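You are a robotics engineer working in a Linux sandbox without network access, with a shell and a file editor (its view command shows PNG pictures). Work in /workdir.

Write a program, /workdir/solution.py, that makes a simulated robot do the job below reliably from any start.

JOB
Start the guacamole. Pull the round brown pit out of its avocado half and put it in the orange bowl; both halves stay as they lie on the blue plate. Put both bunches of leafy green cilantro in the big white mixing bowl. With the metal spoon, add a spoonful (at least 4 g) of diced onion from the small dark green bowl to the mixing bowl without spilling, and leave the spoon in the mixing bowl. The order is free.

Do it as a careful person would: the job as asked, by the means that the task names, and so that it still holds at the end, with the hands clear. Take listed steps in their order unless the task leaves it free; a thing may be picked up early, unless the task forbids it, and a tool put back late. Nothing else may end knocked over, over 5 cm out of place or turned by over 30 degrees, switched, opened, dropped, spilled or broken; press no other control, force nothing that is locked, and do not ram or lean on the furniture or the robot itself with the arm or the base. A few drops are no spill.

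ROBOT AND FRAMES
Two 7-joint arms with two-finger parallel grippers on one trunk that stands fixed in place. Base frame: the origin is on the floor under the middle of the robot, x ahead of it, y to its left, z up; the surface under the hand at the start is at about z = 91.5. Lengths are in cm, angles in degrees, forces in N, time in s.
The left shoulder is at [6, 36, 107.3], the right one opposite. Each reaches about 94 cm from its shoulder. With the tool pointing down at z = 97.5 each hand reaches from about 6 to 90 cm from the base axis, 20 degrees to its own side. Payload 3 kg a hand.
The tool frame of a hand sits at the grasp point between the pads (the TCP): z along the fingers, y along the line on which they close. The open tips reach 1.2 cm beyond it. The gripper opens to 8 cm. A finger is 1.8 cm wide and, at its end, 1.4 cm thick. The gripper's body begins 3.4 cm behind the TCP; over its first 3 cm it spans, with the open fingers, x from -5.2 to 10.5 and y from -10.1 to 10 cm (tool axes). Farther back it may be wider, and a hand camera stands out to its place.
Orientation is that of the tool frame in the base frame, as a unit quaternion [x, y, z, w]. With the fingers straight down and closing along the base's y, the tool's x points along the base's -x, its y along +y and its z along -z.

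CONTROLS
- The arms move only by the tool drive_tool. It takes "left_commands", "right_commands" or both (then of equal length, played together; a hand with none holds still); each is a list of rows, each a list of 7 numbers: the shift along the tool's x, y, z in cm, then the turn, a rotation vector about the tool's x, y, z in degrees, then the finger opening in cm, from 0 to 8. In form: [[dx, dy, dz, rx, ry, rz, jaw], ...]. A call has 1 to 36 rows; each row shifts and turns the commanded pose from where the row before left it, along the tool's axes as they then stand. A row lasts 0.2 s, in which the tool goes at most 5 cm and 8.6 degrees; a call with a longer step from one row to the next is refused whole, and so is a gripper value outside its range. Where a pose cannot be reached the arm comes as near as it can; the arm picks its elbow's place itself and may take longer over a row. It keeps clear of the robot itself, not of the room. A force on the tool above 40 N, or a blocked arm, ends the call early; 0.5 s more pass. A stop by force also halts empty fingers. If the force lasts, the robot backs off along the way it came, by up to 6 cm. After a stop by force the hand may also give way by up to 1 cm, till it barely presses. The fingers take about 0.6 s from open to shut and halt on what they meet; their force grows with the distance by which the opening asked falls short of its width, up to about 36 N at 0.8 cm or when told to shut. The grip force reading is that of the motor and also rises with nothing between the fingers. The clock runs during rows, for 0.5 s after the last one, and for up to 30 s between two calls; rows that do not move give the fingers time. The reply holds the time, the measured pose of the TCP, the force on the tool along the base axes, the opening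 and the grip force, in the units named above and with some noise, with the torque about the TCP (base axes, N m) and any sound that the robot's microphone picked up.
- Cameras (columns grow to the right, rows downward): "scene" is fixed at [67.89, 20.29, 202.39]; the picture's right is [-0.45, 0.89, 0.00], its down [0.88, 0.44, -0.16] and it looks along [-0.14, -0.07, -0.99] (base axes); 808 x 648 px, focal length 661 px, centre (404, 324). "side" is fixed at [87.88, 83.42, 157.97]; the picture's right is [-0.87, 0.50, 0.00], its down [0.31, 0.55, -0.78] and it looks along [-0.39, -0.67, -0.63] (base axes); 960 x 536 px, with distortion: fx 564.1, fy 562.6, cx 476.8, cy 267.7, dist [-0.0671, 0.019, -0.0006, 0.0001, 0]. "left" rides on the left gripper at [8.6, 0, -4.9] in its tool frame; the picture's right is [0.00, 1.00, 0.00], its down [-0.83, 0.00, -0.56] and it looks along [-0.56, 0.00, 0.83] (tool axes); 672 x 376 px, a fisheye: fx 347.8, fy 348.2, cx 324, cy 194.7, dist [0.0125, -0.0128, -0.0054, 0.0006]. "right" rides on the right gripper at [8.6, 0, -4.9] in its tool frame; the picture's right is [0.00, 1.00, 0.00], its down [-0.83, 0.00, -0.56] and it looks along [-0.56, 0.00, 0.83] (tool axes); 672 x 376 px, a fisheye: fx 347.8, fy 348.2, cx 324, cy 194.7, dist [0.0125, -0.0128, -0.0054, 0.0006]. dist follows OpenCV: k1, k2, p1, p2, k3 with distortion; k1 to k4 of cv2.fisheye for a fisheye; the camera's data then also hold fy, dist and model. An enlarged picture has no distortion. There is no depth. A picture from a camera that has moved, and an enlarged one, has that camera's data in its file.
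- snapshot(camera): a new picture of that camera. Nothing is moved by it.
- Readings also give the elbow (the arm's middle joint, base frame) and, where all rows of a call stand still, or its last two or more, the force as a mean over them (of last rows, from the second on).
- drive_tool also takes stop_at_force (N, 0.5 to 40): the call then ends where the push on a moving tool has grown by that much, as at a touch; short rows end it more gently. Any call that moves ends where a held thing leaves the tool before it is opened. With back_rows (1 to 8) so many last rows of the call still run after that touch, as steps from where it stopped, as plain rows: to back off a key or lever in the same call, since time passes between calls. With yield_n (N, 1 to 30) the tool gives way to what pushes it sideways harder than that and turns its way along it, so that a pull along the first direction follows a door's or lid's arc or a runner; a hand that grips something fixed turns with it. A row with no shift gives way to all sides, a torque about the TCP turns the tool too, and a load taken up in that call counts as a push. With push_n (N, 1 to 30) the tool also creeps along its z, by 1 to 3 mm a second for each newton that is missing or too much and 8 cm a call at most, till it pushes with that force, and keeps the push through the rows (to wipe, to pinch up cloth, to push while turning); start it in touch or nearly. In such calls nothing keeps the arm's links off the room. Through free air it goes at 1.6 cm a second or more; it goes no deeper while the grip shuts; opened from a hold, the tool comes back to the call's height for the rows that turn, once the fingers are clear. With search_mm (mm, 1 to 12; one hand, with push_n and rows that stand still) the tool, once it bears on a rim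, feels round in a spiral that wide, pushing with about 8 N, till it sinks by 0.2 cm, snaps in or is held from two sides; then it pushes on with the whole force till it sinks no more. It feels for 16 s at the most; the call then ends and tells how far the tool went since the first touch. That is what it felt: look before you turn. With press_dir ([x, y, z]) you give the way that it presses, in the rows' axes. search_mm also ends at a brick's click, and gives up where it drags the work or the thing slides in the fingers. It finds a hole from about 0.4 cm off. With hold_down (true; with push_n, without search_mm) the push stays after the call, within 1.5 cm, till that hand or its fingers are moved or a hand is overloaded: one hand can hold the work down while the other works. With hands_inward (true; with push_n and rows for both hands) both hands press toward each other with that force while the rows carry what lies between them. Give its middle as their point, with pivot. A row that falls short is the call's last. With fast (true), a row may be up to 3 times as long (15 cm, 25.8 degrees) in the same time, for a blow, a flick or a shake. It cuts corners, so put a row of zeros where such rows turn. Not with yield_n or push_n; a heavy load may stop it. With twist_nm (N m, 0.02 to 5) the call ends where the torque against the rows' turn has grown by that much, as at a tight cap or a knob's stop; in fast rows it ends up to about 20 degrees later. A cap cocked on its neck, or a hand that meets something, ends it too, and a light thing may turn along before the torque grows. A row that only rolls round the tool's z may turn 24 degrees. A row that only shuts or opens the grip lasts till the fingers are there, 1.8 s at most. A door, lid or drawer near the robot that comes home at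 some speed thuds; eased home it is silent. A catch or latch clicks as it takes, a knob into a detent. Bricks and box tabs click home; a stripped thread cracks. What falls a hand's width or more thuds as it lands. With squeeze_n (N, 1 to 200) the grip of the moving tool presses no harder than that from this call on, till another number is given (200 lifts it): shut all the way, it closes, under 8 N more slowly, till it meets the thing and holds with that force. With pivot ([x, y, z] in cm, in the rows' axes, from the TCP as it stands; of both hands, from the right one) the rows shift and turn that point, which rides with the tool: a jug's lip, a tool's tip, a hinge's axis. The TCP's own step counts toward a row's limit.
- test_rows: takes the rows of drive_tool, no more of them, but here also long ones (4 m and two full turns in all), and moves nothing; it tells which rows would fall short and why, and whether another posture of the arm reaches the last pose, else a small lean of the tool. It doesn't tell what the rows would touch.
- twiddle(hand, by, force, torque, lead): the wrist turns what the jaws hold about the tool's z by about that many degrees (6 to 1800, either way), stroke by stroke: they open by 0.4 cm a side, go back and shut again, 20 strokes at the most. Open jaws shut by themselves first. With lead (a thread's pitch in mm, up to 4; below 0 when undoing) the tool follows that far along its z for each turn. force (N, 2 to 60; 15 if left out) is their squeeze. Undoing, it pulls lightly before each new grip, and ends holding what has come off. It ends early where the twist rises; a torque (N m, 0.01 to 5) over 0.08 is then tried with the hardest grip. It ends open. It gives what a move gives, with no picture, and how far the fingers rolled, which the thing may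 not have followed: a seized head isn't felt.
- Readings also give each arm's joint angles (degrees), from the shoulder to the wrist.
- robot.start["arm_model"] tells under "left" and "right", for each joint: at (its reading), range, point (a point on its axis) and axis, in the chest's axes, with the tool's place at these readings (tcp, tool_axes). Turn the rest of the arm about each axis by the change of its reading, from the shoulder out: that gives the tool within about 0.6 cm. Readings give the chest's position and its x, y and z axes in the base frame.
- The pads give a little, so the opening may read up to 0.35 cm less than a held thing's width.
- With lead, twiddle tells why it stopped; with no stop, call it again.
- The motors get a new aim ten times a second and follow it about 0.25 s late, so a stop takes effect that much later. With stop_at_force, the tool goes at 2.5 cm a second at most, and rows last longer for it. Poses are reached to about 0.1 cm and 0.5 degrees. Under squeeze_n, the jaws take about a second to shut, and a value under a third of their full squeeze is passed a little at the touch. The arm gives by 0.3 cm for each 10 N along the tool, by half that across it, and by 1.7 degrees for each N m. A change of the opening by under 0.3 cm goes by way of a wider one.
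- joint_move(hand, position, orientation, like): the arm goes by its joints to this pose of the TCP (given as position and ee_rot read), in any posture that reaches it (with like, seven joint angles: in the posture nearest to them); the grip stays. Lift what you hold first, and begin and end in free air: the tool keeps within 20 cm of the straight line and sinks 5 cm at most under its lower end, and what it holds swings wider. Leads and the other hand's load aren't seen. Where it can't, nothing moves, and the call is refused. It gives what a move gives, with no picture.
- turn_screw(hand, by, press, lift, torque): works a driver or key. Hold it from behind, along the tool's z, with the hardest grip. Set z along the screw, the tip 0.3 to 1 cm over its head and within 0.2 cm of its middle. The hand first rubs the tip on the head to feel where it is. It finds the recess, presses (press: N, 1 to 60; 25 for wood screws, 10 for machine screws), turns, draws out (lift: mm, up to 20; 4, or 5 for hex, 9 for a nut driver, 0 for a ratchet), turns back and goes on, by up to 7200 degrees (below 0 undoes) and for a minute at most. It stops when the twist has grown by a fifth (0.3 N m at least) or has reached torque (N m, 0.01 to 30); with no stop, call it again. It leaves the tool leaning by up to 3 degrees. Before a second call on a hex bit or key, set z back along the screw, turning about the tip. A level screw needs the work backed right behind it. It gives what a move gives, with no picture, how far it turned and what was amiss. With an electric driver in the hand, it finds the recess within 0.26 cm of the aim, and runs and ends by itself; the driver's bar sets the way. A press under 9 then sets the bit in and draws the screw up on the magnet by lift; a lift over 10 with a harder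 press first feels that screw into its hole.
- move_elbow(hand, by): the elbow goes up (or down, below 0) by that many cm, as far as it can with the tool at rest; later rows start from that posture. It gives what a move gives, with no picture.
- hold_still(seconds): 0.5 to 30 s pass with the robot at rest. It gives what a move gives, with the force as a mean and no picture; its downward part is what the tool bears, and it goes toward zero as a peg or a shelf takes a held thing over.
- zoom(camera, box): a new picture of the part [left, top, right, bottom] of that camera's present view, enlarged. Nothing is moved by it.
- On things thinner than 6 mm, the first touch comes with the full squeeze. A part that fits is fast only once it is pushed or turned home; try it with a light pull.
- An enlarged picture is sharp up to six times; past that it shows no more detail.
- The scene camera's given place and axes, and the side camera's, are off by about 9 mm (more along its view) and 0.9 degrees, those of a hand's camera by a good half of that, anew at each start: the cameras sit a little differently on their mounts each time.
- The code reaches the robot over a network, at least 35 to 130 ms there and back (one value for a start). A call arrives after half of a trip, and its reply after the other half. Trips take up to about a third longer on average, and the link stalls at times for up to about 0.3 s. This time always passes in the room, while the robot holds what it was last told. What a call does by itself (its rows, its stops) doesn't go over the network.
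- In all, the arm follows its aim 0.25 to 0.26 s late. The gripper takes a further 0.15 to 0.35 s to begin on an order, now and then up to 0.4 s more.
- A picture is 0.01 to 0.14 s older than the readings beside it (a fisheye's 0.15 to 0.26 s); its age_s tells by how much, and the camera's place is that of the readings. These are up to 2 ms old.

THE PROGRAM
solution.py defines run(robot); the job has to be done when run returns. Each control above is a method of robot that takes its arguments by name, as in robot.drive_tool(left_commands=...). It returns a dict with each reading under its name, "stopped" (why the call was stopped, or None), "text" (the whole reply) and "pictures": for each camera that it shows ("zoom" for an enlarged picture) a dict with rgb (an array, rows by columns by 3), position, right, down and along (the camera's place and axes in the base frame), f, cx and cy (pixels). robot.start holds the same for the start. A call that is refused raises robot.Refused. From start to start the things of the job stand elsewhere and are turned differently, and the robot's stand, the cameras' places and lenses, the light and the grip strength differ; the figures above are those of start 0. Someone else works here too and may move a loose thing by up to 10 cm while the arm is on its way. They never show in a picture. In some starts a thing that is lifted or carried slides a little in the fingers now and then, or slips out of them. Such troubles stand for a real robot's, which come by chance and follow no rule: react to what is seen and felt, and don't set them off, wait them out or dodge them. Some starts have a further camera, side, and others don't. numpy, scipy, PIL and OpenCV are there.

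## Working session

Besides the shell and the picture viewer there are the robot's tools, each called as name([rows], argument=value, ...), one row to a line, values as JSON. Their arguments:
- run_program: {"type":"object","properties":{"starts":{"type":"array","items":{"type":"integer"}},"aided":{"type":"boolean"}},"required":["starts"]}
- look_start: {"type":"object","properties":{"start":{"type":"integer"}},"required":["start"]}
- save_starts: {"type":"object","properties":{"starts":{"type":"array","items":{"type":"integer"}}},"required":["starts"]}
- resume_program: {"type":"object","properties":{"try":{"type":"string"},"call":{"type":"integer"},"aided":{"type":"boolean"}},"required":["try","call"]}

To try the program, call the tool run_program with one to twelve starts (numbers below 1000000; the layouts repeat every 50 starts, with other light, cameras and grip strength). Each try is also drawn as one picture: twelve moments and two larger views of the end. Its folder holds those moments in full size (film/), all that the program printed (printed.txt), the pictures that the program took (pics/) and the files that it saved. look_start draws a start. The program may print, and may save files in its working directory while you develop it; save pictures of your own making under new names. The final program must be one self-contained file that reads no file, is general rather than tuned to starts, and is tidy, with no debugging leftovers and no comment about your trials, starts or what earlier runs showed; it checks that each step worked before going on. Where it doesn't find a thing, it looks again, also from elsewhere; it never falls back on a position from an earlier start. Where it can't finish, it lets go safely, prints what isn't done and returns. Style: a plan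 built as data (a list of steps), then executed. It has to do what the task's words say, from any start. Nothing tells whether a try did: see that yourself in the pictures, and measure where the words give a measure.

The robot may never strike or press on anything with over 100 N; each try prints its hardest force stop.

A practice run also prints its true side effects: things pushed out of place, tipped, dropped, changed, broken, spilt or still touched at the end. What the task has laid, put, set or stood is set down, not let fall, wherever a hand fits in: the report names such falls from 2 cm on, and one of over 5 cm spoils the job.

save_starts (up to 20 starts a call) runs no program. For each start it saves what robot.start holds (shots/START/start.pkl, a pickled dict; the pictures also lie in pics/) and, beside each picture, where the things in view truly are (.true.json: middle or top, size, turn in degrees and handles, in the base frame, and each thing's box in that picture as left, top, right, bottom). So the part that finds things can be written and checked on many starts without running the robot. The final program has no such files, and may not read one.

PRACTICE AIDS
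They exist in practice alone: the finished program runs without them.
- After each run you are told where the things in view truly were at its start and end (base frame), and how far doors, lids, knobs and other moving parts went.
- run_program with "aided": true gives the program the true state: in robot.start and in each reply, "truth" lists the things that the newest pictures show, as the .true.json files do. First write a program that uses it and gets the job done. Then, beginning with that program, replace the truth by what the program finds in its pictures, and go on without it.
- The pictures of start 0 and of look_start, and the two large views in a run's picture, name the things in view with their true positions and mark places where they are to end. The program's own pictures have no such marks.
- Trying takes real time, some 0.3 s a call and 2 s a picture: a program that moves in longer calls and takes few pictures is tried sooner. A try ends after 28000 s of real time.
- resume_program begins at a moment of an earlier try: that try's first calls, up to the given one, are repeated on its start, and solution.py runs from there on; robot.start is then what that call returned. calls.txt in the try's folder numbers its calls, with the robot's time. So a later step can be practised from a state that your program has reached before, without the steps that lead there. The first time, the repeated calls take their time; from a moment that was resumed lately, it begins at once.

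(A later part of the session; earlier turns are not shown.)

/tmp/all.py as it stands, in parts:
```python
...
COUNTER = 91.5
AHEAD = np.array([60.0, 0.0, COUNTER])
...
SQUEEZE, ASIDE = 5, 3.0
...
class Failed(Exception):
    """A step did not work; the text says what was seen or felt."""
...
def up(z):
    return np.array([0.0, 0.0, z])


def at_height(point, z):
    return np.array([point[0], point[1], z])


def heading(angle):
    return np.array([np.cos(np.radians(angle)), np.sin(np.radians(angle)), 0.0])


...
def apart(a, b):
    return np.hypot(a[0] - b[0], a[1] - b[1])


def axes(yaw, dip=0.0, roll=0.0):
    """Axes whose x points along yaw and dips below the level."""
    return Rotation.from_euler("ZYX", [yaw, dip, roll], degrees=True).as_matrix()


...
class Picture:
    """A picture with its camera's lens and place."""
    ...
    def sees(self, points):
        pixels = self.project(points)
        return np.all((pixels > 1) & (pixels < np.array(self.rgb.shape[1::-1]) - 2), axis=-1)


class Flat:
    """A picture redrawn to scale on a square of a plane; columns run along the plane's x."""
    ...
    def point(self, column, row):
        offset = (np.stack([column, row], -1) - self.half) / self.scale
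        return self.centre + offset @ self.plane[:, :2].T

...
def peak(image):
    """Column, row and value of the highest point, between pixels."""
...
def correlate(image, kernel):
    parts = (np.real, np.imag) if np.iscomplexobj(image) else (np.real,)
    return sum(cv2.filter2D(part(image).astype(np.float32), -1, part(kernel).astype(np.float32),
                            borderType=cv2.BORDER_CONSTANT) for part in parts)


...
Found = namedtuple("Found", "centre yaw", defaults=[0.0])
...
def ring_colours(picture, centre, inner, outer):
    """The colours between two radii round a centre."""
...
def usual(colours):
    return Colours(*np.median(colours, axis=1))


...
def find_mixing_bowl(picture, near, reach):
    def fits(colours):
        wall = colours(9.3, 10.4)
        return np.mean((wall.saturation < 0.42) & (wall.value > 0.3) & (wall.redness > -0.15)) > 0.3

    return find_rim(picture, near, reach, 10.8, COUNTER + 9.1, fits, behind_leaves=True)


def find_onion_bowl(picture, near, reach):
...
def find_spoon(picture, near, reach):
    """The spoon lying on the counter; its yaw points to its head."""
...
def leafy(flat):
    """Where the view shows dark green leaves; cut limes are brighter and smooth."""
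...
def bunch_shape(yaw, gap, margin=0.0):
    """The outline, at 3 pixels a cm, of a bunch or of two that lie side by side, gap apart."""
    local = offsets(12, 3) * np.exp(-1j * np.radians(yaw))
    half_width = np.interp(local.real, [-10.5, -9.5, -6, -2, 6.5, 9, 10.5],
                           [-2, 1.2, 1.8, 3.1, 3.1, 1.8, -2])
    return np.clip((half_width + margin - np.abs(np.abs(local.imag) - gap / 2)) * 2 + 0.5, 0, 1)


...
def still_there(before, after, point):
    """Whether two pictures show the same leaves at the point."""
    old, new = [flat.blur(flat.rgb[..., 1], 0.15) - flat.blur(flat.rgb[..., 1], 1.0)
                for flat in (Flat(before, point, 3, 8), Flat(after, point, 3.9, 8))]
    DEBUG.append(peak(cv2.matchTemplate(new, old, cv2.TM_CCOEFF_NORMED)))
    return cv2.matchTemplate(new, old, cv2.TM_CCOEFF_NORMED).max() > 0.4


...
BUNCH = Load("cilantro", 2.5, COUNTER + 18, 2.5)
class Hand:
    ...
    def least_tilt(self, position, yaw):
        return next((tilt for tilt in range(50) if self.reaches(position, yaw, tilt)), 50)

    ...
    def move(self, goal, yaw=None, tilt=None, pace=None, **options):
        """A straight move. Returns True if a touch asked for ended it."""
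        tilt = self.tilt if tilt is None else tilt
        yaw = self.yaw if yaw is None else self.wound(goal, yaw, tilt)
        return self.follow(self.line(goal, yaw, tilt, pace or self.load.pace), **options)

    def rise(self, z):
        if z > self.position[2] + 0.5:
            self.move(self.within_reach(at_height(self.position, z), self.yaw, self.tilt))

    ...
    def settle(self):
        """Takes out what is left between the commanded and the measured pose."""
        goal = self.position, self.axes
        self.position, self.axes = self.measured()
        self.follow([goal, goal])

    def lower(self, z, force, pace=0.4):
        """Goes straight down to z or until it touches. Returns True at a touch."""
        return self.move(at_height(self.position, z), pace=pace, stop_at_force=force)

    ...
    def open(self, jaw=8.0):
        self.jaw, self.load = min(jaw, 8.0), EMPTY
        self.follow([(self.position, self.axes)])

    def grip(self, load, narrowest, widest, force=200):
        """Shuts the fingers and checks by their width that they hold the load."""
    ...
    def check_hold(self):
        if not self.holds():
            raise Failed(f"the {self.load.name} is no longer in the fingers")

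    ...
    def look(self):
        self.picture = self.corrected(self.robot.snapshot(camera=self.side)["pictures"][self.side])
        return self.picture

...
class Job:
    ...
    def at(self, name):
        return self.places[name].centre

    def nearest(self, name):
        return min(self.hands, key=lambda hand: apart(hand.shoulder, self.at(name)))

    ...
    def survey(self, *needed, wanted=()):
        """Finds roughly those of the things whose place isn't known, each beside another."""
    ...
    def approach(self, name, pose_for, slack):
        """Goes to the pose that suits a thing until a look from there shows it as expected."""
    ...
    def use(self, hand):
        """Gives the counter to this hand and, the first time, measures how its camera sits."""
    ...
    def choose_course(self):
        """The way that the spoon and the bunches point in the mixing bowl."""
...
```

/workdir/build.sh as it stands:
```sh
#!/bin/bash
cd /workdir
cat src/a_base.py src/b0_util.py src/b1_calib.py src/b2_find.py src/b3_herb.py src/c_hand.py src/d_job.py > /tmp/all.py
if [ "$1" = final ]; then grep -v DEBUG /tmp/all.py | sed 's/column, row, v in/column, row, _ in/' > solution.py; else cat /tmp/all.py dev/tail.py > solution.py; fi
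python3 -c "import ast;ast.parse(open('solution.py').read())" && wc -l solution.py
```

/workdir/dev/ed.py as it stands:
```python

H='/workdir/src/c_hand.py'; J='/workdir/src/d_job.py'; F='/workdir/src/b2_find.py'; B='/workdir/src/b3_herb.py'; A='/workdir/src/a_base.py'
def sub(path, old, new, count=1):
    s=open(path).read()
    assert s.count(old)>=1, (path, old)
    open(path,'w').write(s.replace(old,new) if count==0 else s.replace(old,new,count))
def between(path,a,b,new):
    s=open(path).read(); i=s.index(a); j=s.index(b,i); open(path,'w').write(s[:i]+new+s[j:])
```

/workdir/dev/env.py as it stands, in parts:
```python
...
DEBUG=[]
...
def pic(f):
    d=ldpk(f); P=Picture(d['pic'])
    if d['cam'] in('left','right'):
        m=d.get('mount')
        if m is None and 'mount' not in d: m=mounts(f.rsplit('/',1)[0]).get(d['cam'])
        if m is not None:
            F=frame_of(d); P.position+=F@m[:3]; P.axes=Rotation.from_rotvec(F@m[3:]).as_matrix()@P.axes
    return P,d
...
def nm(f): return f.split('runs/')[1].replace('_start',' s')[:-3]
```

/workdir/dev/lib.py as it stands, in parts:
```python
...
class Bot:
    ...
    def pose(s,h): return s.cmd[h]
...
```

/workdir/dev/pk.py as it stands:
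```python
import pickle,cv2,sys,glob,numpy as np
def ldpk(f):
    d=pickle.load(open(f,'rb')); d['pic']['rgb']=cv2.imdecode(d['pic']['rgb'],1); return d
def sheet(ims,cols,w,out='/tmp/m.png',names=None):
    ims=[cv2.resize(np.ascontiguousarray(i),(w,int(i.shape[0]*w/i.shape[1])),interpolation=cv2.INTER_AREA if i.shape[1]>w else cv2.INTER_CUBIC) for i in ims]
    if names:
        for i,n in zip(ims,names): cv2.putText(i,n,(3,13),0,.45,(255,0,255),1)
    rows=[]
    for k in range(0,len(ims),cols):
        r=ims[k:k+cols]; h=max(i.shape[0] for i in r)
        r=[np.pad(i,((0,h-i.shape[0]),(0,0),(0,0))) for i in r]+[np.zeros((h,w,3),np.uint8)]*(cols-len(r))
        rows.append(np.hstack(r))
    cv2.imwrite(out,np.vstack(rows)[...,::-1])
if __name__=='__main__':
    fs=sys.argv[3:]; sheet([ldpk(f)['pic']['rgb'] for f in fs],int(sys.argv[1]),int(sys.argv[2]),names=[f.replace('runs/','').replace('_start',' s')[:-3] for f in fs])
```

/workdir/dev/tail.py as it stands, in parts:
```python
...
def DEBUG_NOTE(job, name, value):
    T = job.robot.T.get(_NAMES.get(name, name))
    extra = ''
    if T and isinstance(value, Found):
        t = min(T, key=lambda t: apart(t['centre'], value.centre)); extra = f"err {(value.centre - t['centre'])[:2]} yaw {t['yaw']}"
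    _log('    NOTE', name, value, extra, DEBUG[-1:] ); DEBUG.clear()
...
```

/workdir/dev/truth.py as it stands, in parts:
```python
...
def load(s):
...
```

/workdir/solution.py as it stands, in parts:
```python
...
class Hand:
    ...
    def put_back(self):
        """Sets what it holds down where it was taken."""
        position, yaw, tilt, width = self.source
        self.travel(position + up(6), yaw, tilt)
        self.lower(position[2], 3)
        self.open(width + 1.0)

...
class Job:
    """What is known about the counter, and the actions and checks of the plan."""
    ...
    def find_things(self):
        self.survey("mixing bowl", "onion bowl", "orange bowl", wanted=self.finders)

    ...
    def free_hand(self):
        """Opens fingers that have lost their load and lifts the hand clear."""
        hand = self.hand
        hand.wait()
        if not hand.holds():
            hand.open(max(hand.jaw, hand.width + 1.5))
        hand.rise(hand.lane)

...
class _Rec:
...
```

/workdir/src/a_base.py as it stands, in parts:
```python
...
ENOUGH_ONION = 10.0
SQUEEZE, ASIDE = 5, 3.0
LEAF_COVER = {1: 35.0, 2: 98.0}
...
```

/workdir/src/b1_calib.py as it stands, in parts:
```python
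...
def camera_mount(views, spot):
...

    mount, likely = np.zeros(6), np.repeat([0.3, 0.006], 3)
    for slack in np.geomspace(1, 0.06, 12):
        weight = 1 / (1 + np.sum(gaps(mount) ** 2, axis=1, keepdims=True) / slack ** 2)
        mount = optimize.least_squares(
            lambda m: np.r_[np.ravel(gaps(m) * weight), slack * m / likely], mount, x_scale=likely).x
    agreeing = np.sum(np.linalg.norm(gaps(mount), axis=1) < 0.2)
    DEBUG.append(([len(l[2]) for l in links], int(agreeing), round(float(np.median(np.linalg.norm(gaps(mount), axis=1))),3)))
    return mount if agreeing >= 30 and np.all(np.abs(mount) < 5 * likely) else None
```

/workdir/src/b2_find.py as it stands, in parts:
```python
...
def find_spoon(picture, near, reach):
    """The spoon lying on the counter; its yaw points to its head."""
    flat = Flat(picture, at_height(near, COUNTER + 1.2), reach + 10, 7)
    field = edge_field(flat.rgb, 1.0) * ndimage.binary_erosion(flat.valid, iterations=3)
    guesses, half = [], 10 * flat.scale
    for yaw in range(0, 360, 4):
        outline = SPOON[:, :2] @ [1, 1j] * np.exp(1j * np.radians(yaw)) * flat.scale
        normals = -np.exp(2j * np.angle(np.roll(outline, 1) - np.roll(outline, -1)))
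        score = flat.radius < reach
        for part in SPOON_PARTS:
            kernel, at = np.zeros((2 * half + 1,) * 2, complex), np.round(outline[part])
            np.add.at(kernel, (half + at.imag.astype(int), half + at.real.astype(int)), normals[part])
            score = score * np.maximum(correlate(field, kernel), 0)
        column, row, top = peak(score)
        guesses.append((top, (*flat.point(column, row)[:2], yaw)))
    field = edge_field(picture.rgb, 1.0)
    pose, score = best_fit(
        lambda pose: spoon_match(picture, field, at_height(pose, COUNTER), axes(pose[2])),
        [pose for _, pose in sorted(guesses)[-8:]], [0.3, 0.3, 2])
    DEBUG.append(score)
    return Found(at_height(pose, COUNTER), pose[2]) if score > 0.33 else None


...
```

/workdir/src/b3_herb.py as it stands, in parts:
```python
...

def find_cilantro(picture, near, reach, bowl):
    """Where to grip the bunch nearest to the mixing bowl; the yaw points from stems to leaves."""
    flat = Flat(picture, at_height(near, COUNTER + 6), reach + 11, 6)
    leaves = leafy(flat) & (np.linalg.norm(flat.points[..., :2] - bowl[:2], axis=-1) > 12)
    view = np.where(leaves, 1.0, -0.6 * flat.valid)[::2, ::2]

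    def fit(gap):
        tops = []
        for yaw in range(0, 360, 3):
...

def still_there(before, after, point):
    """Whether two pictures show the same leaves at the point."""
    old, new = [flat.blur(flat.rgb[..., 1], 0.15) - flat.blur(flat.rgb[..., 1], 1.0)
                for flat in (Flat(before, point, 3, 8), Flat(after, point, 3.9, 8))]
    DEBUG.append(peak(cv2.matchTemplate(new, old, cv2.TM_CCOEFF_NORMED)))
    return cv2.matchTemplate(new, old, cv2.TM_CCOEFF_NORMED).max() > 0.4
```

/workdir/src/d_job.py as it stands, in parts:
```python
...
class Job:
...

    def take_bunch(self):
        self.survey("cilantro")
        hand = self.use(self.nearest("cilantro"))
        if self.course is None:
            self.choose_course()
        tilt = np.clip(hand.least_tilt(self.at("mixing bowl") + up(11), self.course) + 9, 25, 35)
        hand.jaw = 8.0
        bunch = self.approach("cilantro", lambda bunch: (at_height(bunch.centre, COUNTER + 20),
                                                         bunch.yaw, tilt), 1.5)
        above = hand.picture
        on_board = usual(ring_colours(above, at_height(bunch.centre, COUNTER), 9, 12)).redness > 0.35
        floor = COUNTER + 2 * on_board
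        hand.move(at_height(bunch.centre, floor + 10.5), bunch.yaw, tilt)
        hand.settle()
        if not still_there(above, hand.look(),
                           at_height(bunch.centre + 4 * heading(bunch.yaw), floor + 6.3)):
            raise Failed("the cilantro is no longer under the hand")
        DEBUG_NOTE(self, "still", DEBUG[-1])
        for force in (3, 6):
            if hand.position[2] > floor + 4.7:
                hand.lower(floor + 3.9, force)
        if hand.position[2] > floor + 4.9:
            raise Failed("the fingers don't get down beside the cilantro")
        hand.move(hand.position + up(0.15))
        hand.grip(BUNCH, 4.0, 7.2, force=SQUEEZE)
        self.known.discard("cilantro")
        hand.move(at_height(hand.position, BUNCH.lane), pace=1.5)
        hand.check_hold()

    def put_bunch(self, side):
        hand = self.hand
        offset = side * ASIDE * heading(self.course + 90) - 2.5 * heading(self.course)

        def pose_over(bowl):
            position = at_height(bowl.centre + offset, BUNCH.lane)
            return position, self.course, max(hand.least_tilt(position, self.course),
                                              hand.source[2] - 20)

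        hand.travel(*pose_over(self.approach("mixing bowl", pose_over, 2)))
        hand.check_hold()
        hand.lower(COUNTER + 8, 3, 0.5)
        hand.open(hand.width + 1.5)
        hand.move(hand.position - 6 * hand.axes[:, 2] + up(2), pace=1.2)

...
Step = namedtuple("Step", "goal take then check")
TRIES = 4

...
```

View /workdir/runs/030_start9/film.png

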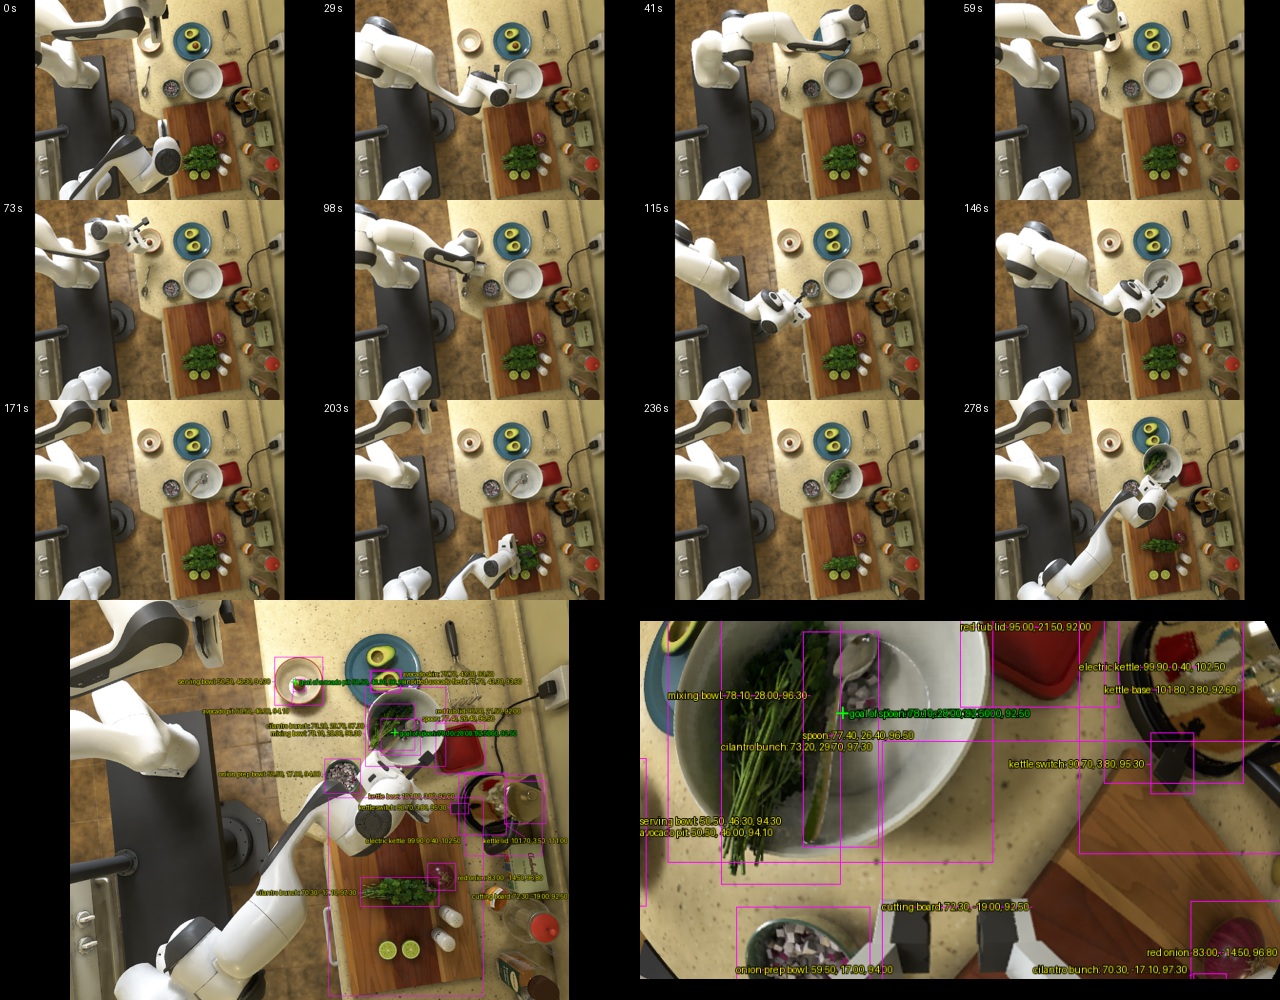

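```bash
cd /workdir && python3 - <<'E'
exec(open('dev/ed.py').read())
sub('/workdir/src/b1_calib.py',' and np.all(np.abs(mount) < 5 * likely)',' and np.all(np.abs(mount) < 10 * likely)')
between(B,'def find_cilantro','def still_there','''def grip_beside(bunch, neighbour):
    """A grip on the bunch, shifted so that one finger comes down in the crease to its neighbour."""
    along, across, _ = (bunch.centre - neighbour.centre) @ axes(bunch.yaw)
    shift = np.sign(across) * np.clip(5.1 - abs(across) / 2, 0, 2.3) * (abs(along) < 9)
    return Found(bunch.centre + shift * heading(bunch.yaw + 90), bunch.yaw)


def find_cilantro(picture, near, reach, bowl):
    """Where to grip the bunch nearest to the mixing bowl; the yaw points from stems to leaves."""
    flat = Flat(picture, at_height(near, COUNTER + 6), reach + 11, 6)
    leaves = leafy(flat) & (np.linalg.norm(flat.points[..., :2] - bowl[:2], axis=-1) > 12)
    view = np.where(leaves, 1.0, -0.6 * flat.valid)[::2, ::2]

    def fit(gap):
        tops = []
        for yaw in range(0, 360, 3):
            kernel = 1.5 * bunch_shape(yaw, gap) - 0.5 * bunch_shape(yaw, gap, 1)
            score = correlate(view, kernel / bunch_shape(yaw, 0).sum())
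            tops.append((*peak(np.where(flat.radius[::2, ::2] < reach, score, 0)), yaw))
        column, row, score, yaw = max(tops, key=lambda top: top[2])
        return Found(flat.point(2 * column, 2 * row), yaw), score, (round(row), round(column))

    pair, together, _ = max(fit(5.7), fit(6.8), key=lambda found: found[1])
    first, first_score, pixel = fit(0)
    middle = np.zeros_like(view)
    middle[pixel] = 1
    view[correlate(middle, bunch_shape(first.yaw + 180, 0)) > 0.5] = -0.1
    second, second_score, _ = fit(0)
    DEBUG.append(np.array([together, first_score, second_score]))
    if together > max(1.15, 0.9 * (first_score + second_score)):
        grips = [Found(pair.centre + side * heading(pair.yaw + 90), pair.yaw) for side in (-5.1, 5.1)]
    elif min(first_score, second_score) > 0.5:
        grips = [grip_beside(first, second), grip_beside(second, first)]
    elif first_score > 0.5:
        grips = [first]
    else:
        return None
    centre, yaw = min(grips, key=lambda grip: apart(grip.centre, bowl))
    return Found(centre - 1.8 * heading(yaw), yaw)


''')
between(J,'    def take_bunch','    def put_bunch','''    def straddle(self, bunch, tilt):
        """Brings the open fingers down on both sides of a bunch, a little aside if one lands on top."""
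        hand = self.hand
        for aside in (0, 1.2, -1.2):
            hand.move(at_height(bunch.centre + aside * heading(bunch.yaw + 90), BUNCH_GRIP + 6.5),
                      bunch.yaw, tilt)
            for force in (3, 6):
                if hand.position[2] > BUNCH_GRIP + 0.8:
                    hand.lower(BUNCH_GRIP, force)
            if hand.position[2] < BUNCH_GRIP + 1:
                touched = hand.lower(BUNCH_GRIP - BOARD, 3, 0.3)
                hand.move(hand.position + up(0.3 * touched))
                return
            hand.rise(BUNCH_GRIP + 6.5)
        raise Failed("the fingers don't get down beside the cilantro")

    def take_bunch(self):
        self.survey("cilantro")
        hand = self.use(self.nearest("cilantro"))
        if self.course is None:
            self.choose_course()
        tilt = np.clip(hand.least_tilt(self.at("mixing bowl") + up(11), self.course) + 9, 25, 35)
        hand.jaw = 8.0
        bunch = self.approach("cilantro", lambda bunch: (at_height(bunch.centre, COUNTER + 20),
                                                         bunch.yaw, tilt), 1.5)
        above = hand.picture
        hand.move(at_height(bunch.centre, BUNCH_GRIP + 6.5), bunch.yaw, tilt)
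        hand.settle()
        if not still_there(above, hand.look(),
                           at_height(bunch.centre + 4 * heading(bunch.yaw), BUNCH_GRIP + 2)):
            raise Failed("the cilantro is no longer under the hand")
        DEBUG_NOTE(self, "still", DEBUG[-1])
        self.straddle(bunch, tilt)
        hand.grip(BUNCH, 4.0, 7.2, force=SQUEEZE)
        self.known.discard("cilantro")
        hand.move(at_height(hand.position, BUNCH.lane), pace=1.5)
        hand.check_hold()

''')
sub(A,'SQUEEZE, ASIDE = 5, 3.0','BOARD = 2.0\nBUNCH_GRIP = COUNTER + BOARD + 3.9\nSQUEEZE, ASIDE = 5, 3.0')
sub(F,'''    return Found(at_height(pose, COUNTER), pose[2]) if score > 0.33 else None''','''    head = usual(ring_colours(picture, at_height(pose, COUNTER + 1) + 6.3 * heading(pose[2]), 0.2, 1.4))
    DEBUG.append((score, head.redness))
    return Found(at_height(pose, COUNTER), pose[2]) if score > 0.33 and -0.1 < head.redness < 0.25 else None''')
sub(J,'TRIES = 4','TRIES = 6')
E
cat > /tmp/fs.py <<'E'
exec(open('/workdir/dev/env.py').read())
out=[]
for s in range(50):
    try: st=pickle.load(open(f'/workdir/shots/{s}/start.pkl','rb'))
    except FileNotFoundError: continue
    P=Picture(st['pictures']['scene']); b=find_mixing_bowl(P,AHEAD,80); o=b and find_onion_bowl(P,b.centre,40)
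    if o: f=find_spoon(P,o.centre,32); out.append(f'{s}:{DEBUG[-1][0]:.2f}/{DEBUG[-1][1]:.2f}')
print(' '.join(out))
for f in sorted(glob.glob('/workdir/runs/02[013]_start*/v*spoon*.pk')):
    P,d=pic(f)
    if d['cam']=='scene' or 'spoon' not in d['T']: continue
    c=np.array(d['T']['spoon'][0]['centre'])
    if c[2]>93 or not P.sees(c): continue
    s=find_spoon(P,c,5); print(nm(f)[:12],np.round(DEBUG[-1],2),end='; ')
for f in ['024_start16/v32','024_start16/v37','024_start16/v52','024_start8/v31','024_start8/v34','024_start8/v35','024_start9/v27','024_start19/v27']:
    f=glob.glob(f'/workdir/runs/{f}*')[0]; P,d=pic(f); p=np.array(d['read']['right_position']); r=find_cilantro(P,p,13,p+[8,40,0]); print('\n',nm(f),r and (r.centre[:2],r.yaw),p[:2],DEBUG[-1],end='')
E
python3 /tmp/fs.py
```

```text
0:0.59/0.09 1:0.70/0.12 2:0.81/0.08 3:0.56/0.11 4:0.59/0.15 6:0.69/0.10 7:0.76/0.12 8:0.52/0.11 9:0.76/0.11 10:0.74/0.01 11:0.69/0.14 13:0.64/0.13 14:0.61/0.07 15:0.64/0.07 16:0.70/0.09 17:0.78/0.08 18:0.73/0.10 19:0.57/0.09 20:0.71/0.07 21:0.78/0.15 22:0.77/0.10 23:0.79/0.09 24:0.72/0.14 26:0.79/0.08 27:0.55/0.11 28:0.73/0.12 29:0.55/0.08 30:0.76/0.06 31:0.76/0.07 32:0.67/0.10 33:0.66/0.03 34:0.65/0.12 35:0.68/0.04 36:0.72/0.10 37:0.69/0.09 38:0.78/0.08 39:0.82/0.06 40:0.63/0.06 41:0.73/0.15 43:0.70/0.11 44:0.58/0.13 45:0.64/0.02 46:0.51/0.32 47:0.73/0.13 48:0.79/0.08 49:0.74/0.10
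020 s1/v11_s [0.52 0.12]; 020 s1/v12_s [0.52 0.12]; 020 s1/v13_s [0.39 0.12]; 020 s1/v14_s [0.49 0.12]; 020 s5/v11_s [0.55 0.14]; 020 s5/v12_s [0.46 0.14]; 020 s5/v13_s [0.28 0.13]; 021 s10/v11_ [0.77 0.12]; 021 s10/v12_ [0.72 0.13]; 021 s10/v13_ [0.68 0.11]; 021 s10/v14_ [0.41 0.1 ]; 021 s13/v11_ [0.5  0.25]; 021 s13/v12_ [0.5  0.26]; 021 s13/v13_ [0.49 0.26]; 021 s13/v14_ [0.58 0.26]; 021 s2/v11_s [0.77 0.11]; 021 s2/v12_s [0.71 0.11]; 021 s2/v13_s [0.71 0.1 ]; 021 s2/v14_s [0.43 0.09]; 021 s20/v11_ [0.74 0.07]; 021 s20/v12_ [0.69 0.08]; 021 s20/v13_ [0.69 0.07]; 021 s20/v14_ [0.33 0.08]; 021 s3/v11_s [0.58 0.14]; 021 s3/v12_s [0.6  0.14]; 021 s3/v13_s [0.6  0.14]; 021 s3/v14_s [0.34 0.14]; 021 s4/v11_s [0.5  0.13]; 021 s4/v12_s [0.51 0.13]; 021 s4/v13_s [0.41 0.13]; 021 s4/v14_s [0.31 0.1 ]; 021 s6/v11_s [0.6  0.13]; 021 s6/v12_s [0.55 0.13]; 021 s6/v13_s [0.49 0.13]; 021 s6/v14_s [0.28 0.12]; 021 s7/v11_s [0.75 0.09]; 021 s7/v12_s [0.69 0.1 ]; 021 s7/v13_s [0.7 0.1]; 021 s7/v14_s [0.38 0.07]; 023 s1/v13_t [0.34 0.1 ]; 023 s1/v14_t [0.43 0.12]; 023 s1/v15_t [0.44 0.12]; 023 s13/v12_ [0.68 0.23]; 023 s13/v13_ [0.46 0.25]; 023 s13/v14_ [0.5  0.25]; 023 s4/v13_t [0.48 0.11]; 023 s4/v14_t [0.53 0.13]; 023 s4/v15_t [0.55 0.13]; 023 s6/v13_t [0.3  0.12]; 023 s6/v14_t [0.52 0.12]; 023 s6/v15_t [0.58 0.13]; 023 s6/v16_t [0.64 0.1 ]; 
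 024 s16/v32_take_bunch (array([ 63.97, -24.02]), 0) [ 62.99 -23.12] [1.61 0.83 0.81]
 024 s16/v37_take_bunch (array([ 63.04, -23.75]), 6) [ 62.43 -24.98] [1.58 0.88 0.81]
 024 s16/v52_take_bunch (array([ 63.24, -23.8 ]), 6) [ 63.03 -25.78] [1.54 0.88 0.79]
 024 s8/v31_take_bunch (array([ 64.02, -23.55]), 0) [ 62.71 -25.56] [1.66 0.86 0.84]
 024 s8/v34_take_bunch (array([ 63.51, -24.33]), 3) [ 63.6  -24.65] [1.62 0.89 0.84]
 024 s8/v35_take_bunch (array([ 63.09, -24.39]), 6) [ 64.16 -26.09] [1.6  0.89 0.83]
 024 s9/v27_take_bunch (array([ 68.92, -18.98]), 0) [ 69.08 -20.38] [1.57 0.81 0.8 ]
 024 s19/v27_take_bunch (array([ 68.69, -18.96]), 0) [ 67.7  -20.06] [1.58 0.82 0.79]
```

```bash
cd /workdir && cat > /tmp/fs.py <<'E'
exec(open('/workdir/dev/env.py').read())
ims=[]
for s in (46,5,12,25,42):
    st=pickle.load(open(f'/workdir/shots/{s}/start.pkl','rb'))
    P=Picture(st['pictures']['scene']); b=find_mixing_bowl(P,AHEAD,80); o=b and find_onion_bowl(P,b.centre,40)
    print(s,b,o); ims.append(P.rgb)
sheet(ims[:3],3,640)
E
python3 /tmp/fs.py
```

```text
46 Found(centre=array([71.53, 14.8 , 91.5 ]), yaw=0.0) Found(centre=array([51.9 , 11.97, 91.5 ]), yaw=0.0)
5 Found(centre=array([ 66.13, -44.68,  91.5 ]), yaw=0.0) None
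12 Found(centre=array([77.94, 10.29, 91.5 ]), yaw=0.0) None
25 Found(centre=array([75.02, 18.59, 91.5 ]), yaw=0.0) None
42 Found(centre=array([72.35, 13.73, 91.5 ]), yaw=0.0) None
```

View /tmp/m.png

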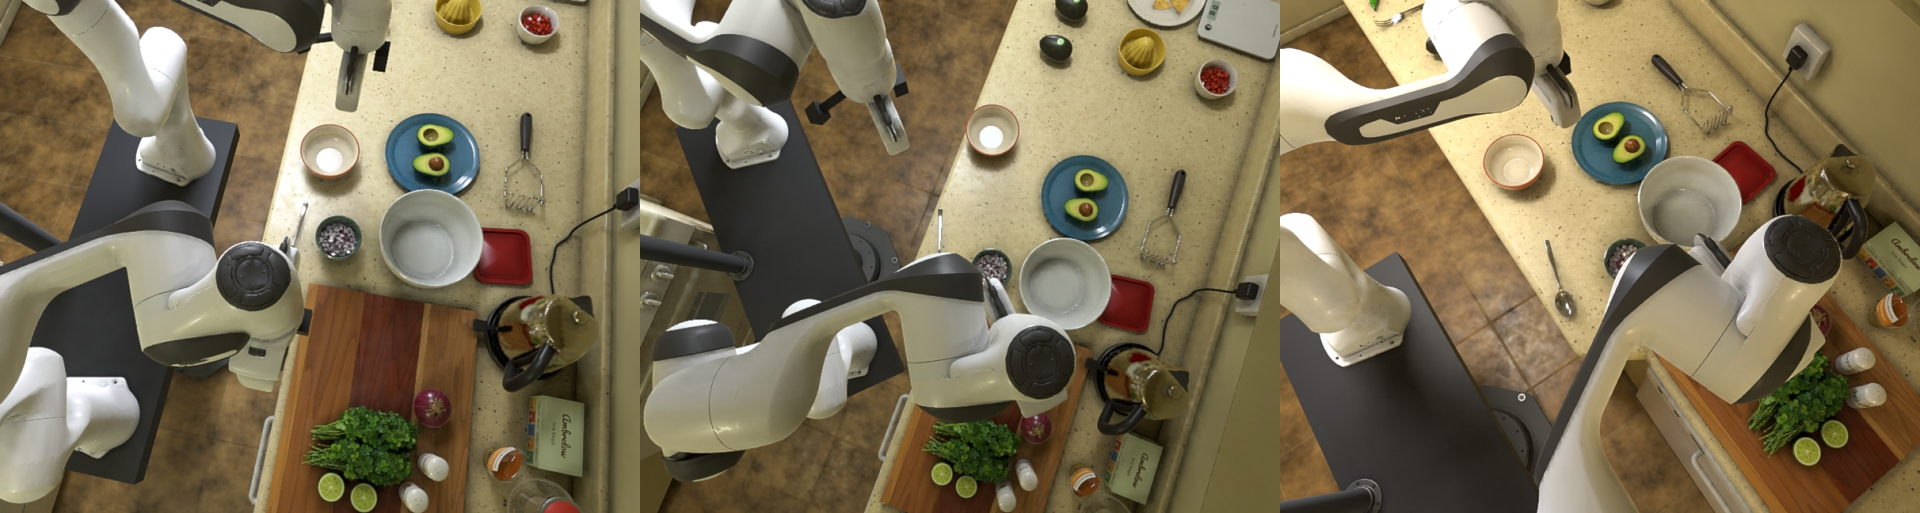

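```bash
cd /workdir && python3 - <<'E'
exec(open('dev/ed.py').read())
between(F,'    head = usual(ring_colours(picture, at_height(pose','Seat = ','''    head = usual(ring_colours(picture, at_height(pose, COUNTER + 1) + 6.3 * heading(pose[2]), 0.2, 1.4))
    clear = score > 0.5 and abs(head.redness - 0.1) < 0.2 if reach > 30 else score > 0.33
    return Found(at_height(pose, COUNTER), pose[2]) if clear else None


''')
E
cat > /tmp/e2.py <<'E'
def run(robot):
    global SQUEEZE
    job = Job(_Rec(robot)); job.find_things()
    SQUEEZE = 5 if int(round(robot.start['left_position'][0]*10)) % 2 else 9
    print('squeeze', SQUEEZE)
    for k in range(7):
        try:
            job.take_bunch(); h = job.hand; w = h.width; z = h.source[0][2]
            p = h.position.copy(); h.move(p + [0, 12, 0]); h.move(p); print(k, 'ok', round(z,1), round(h.source[3],2), w, h.width, end='; ')
            h.put_back(); h.move(h.position + up(8))
        except Failed as e:
            print(k, str(e)[-70:], job.hand.position.round(1), job.hand.source and job.hand.source[3], job.hand.width); job.free_hand()
E
./build.sh; cat /tmp/e2.py >> solution.py
```

```text
1329 solution.py
```

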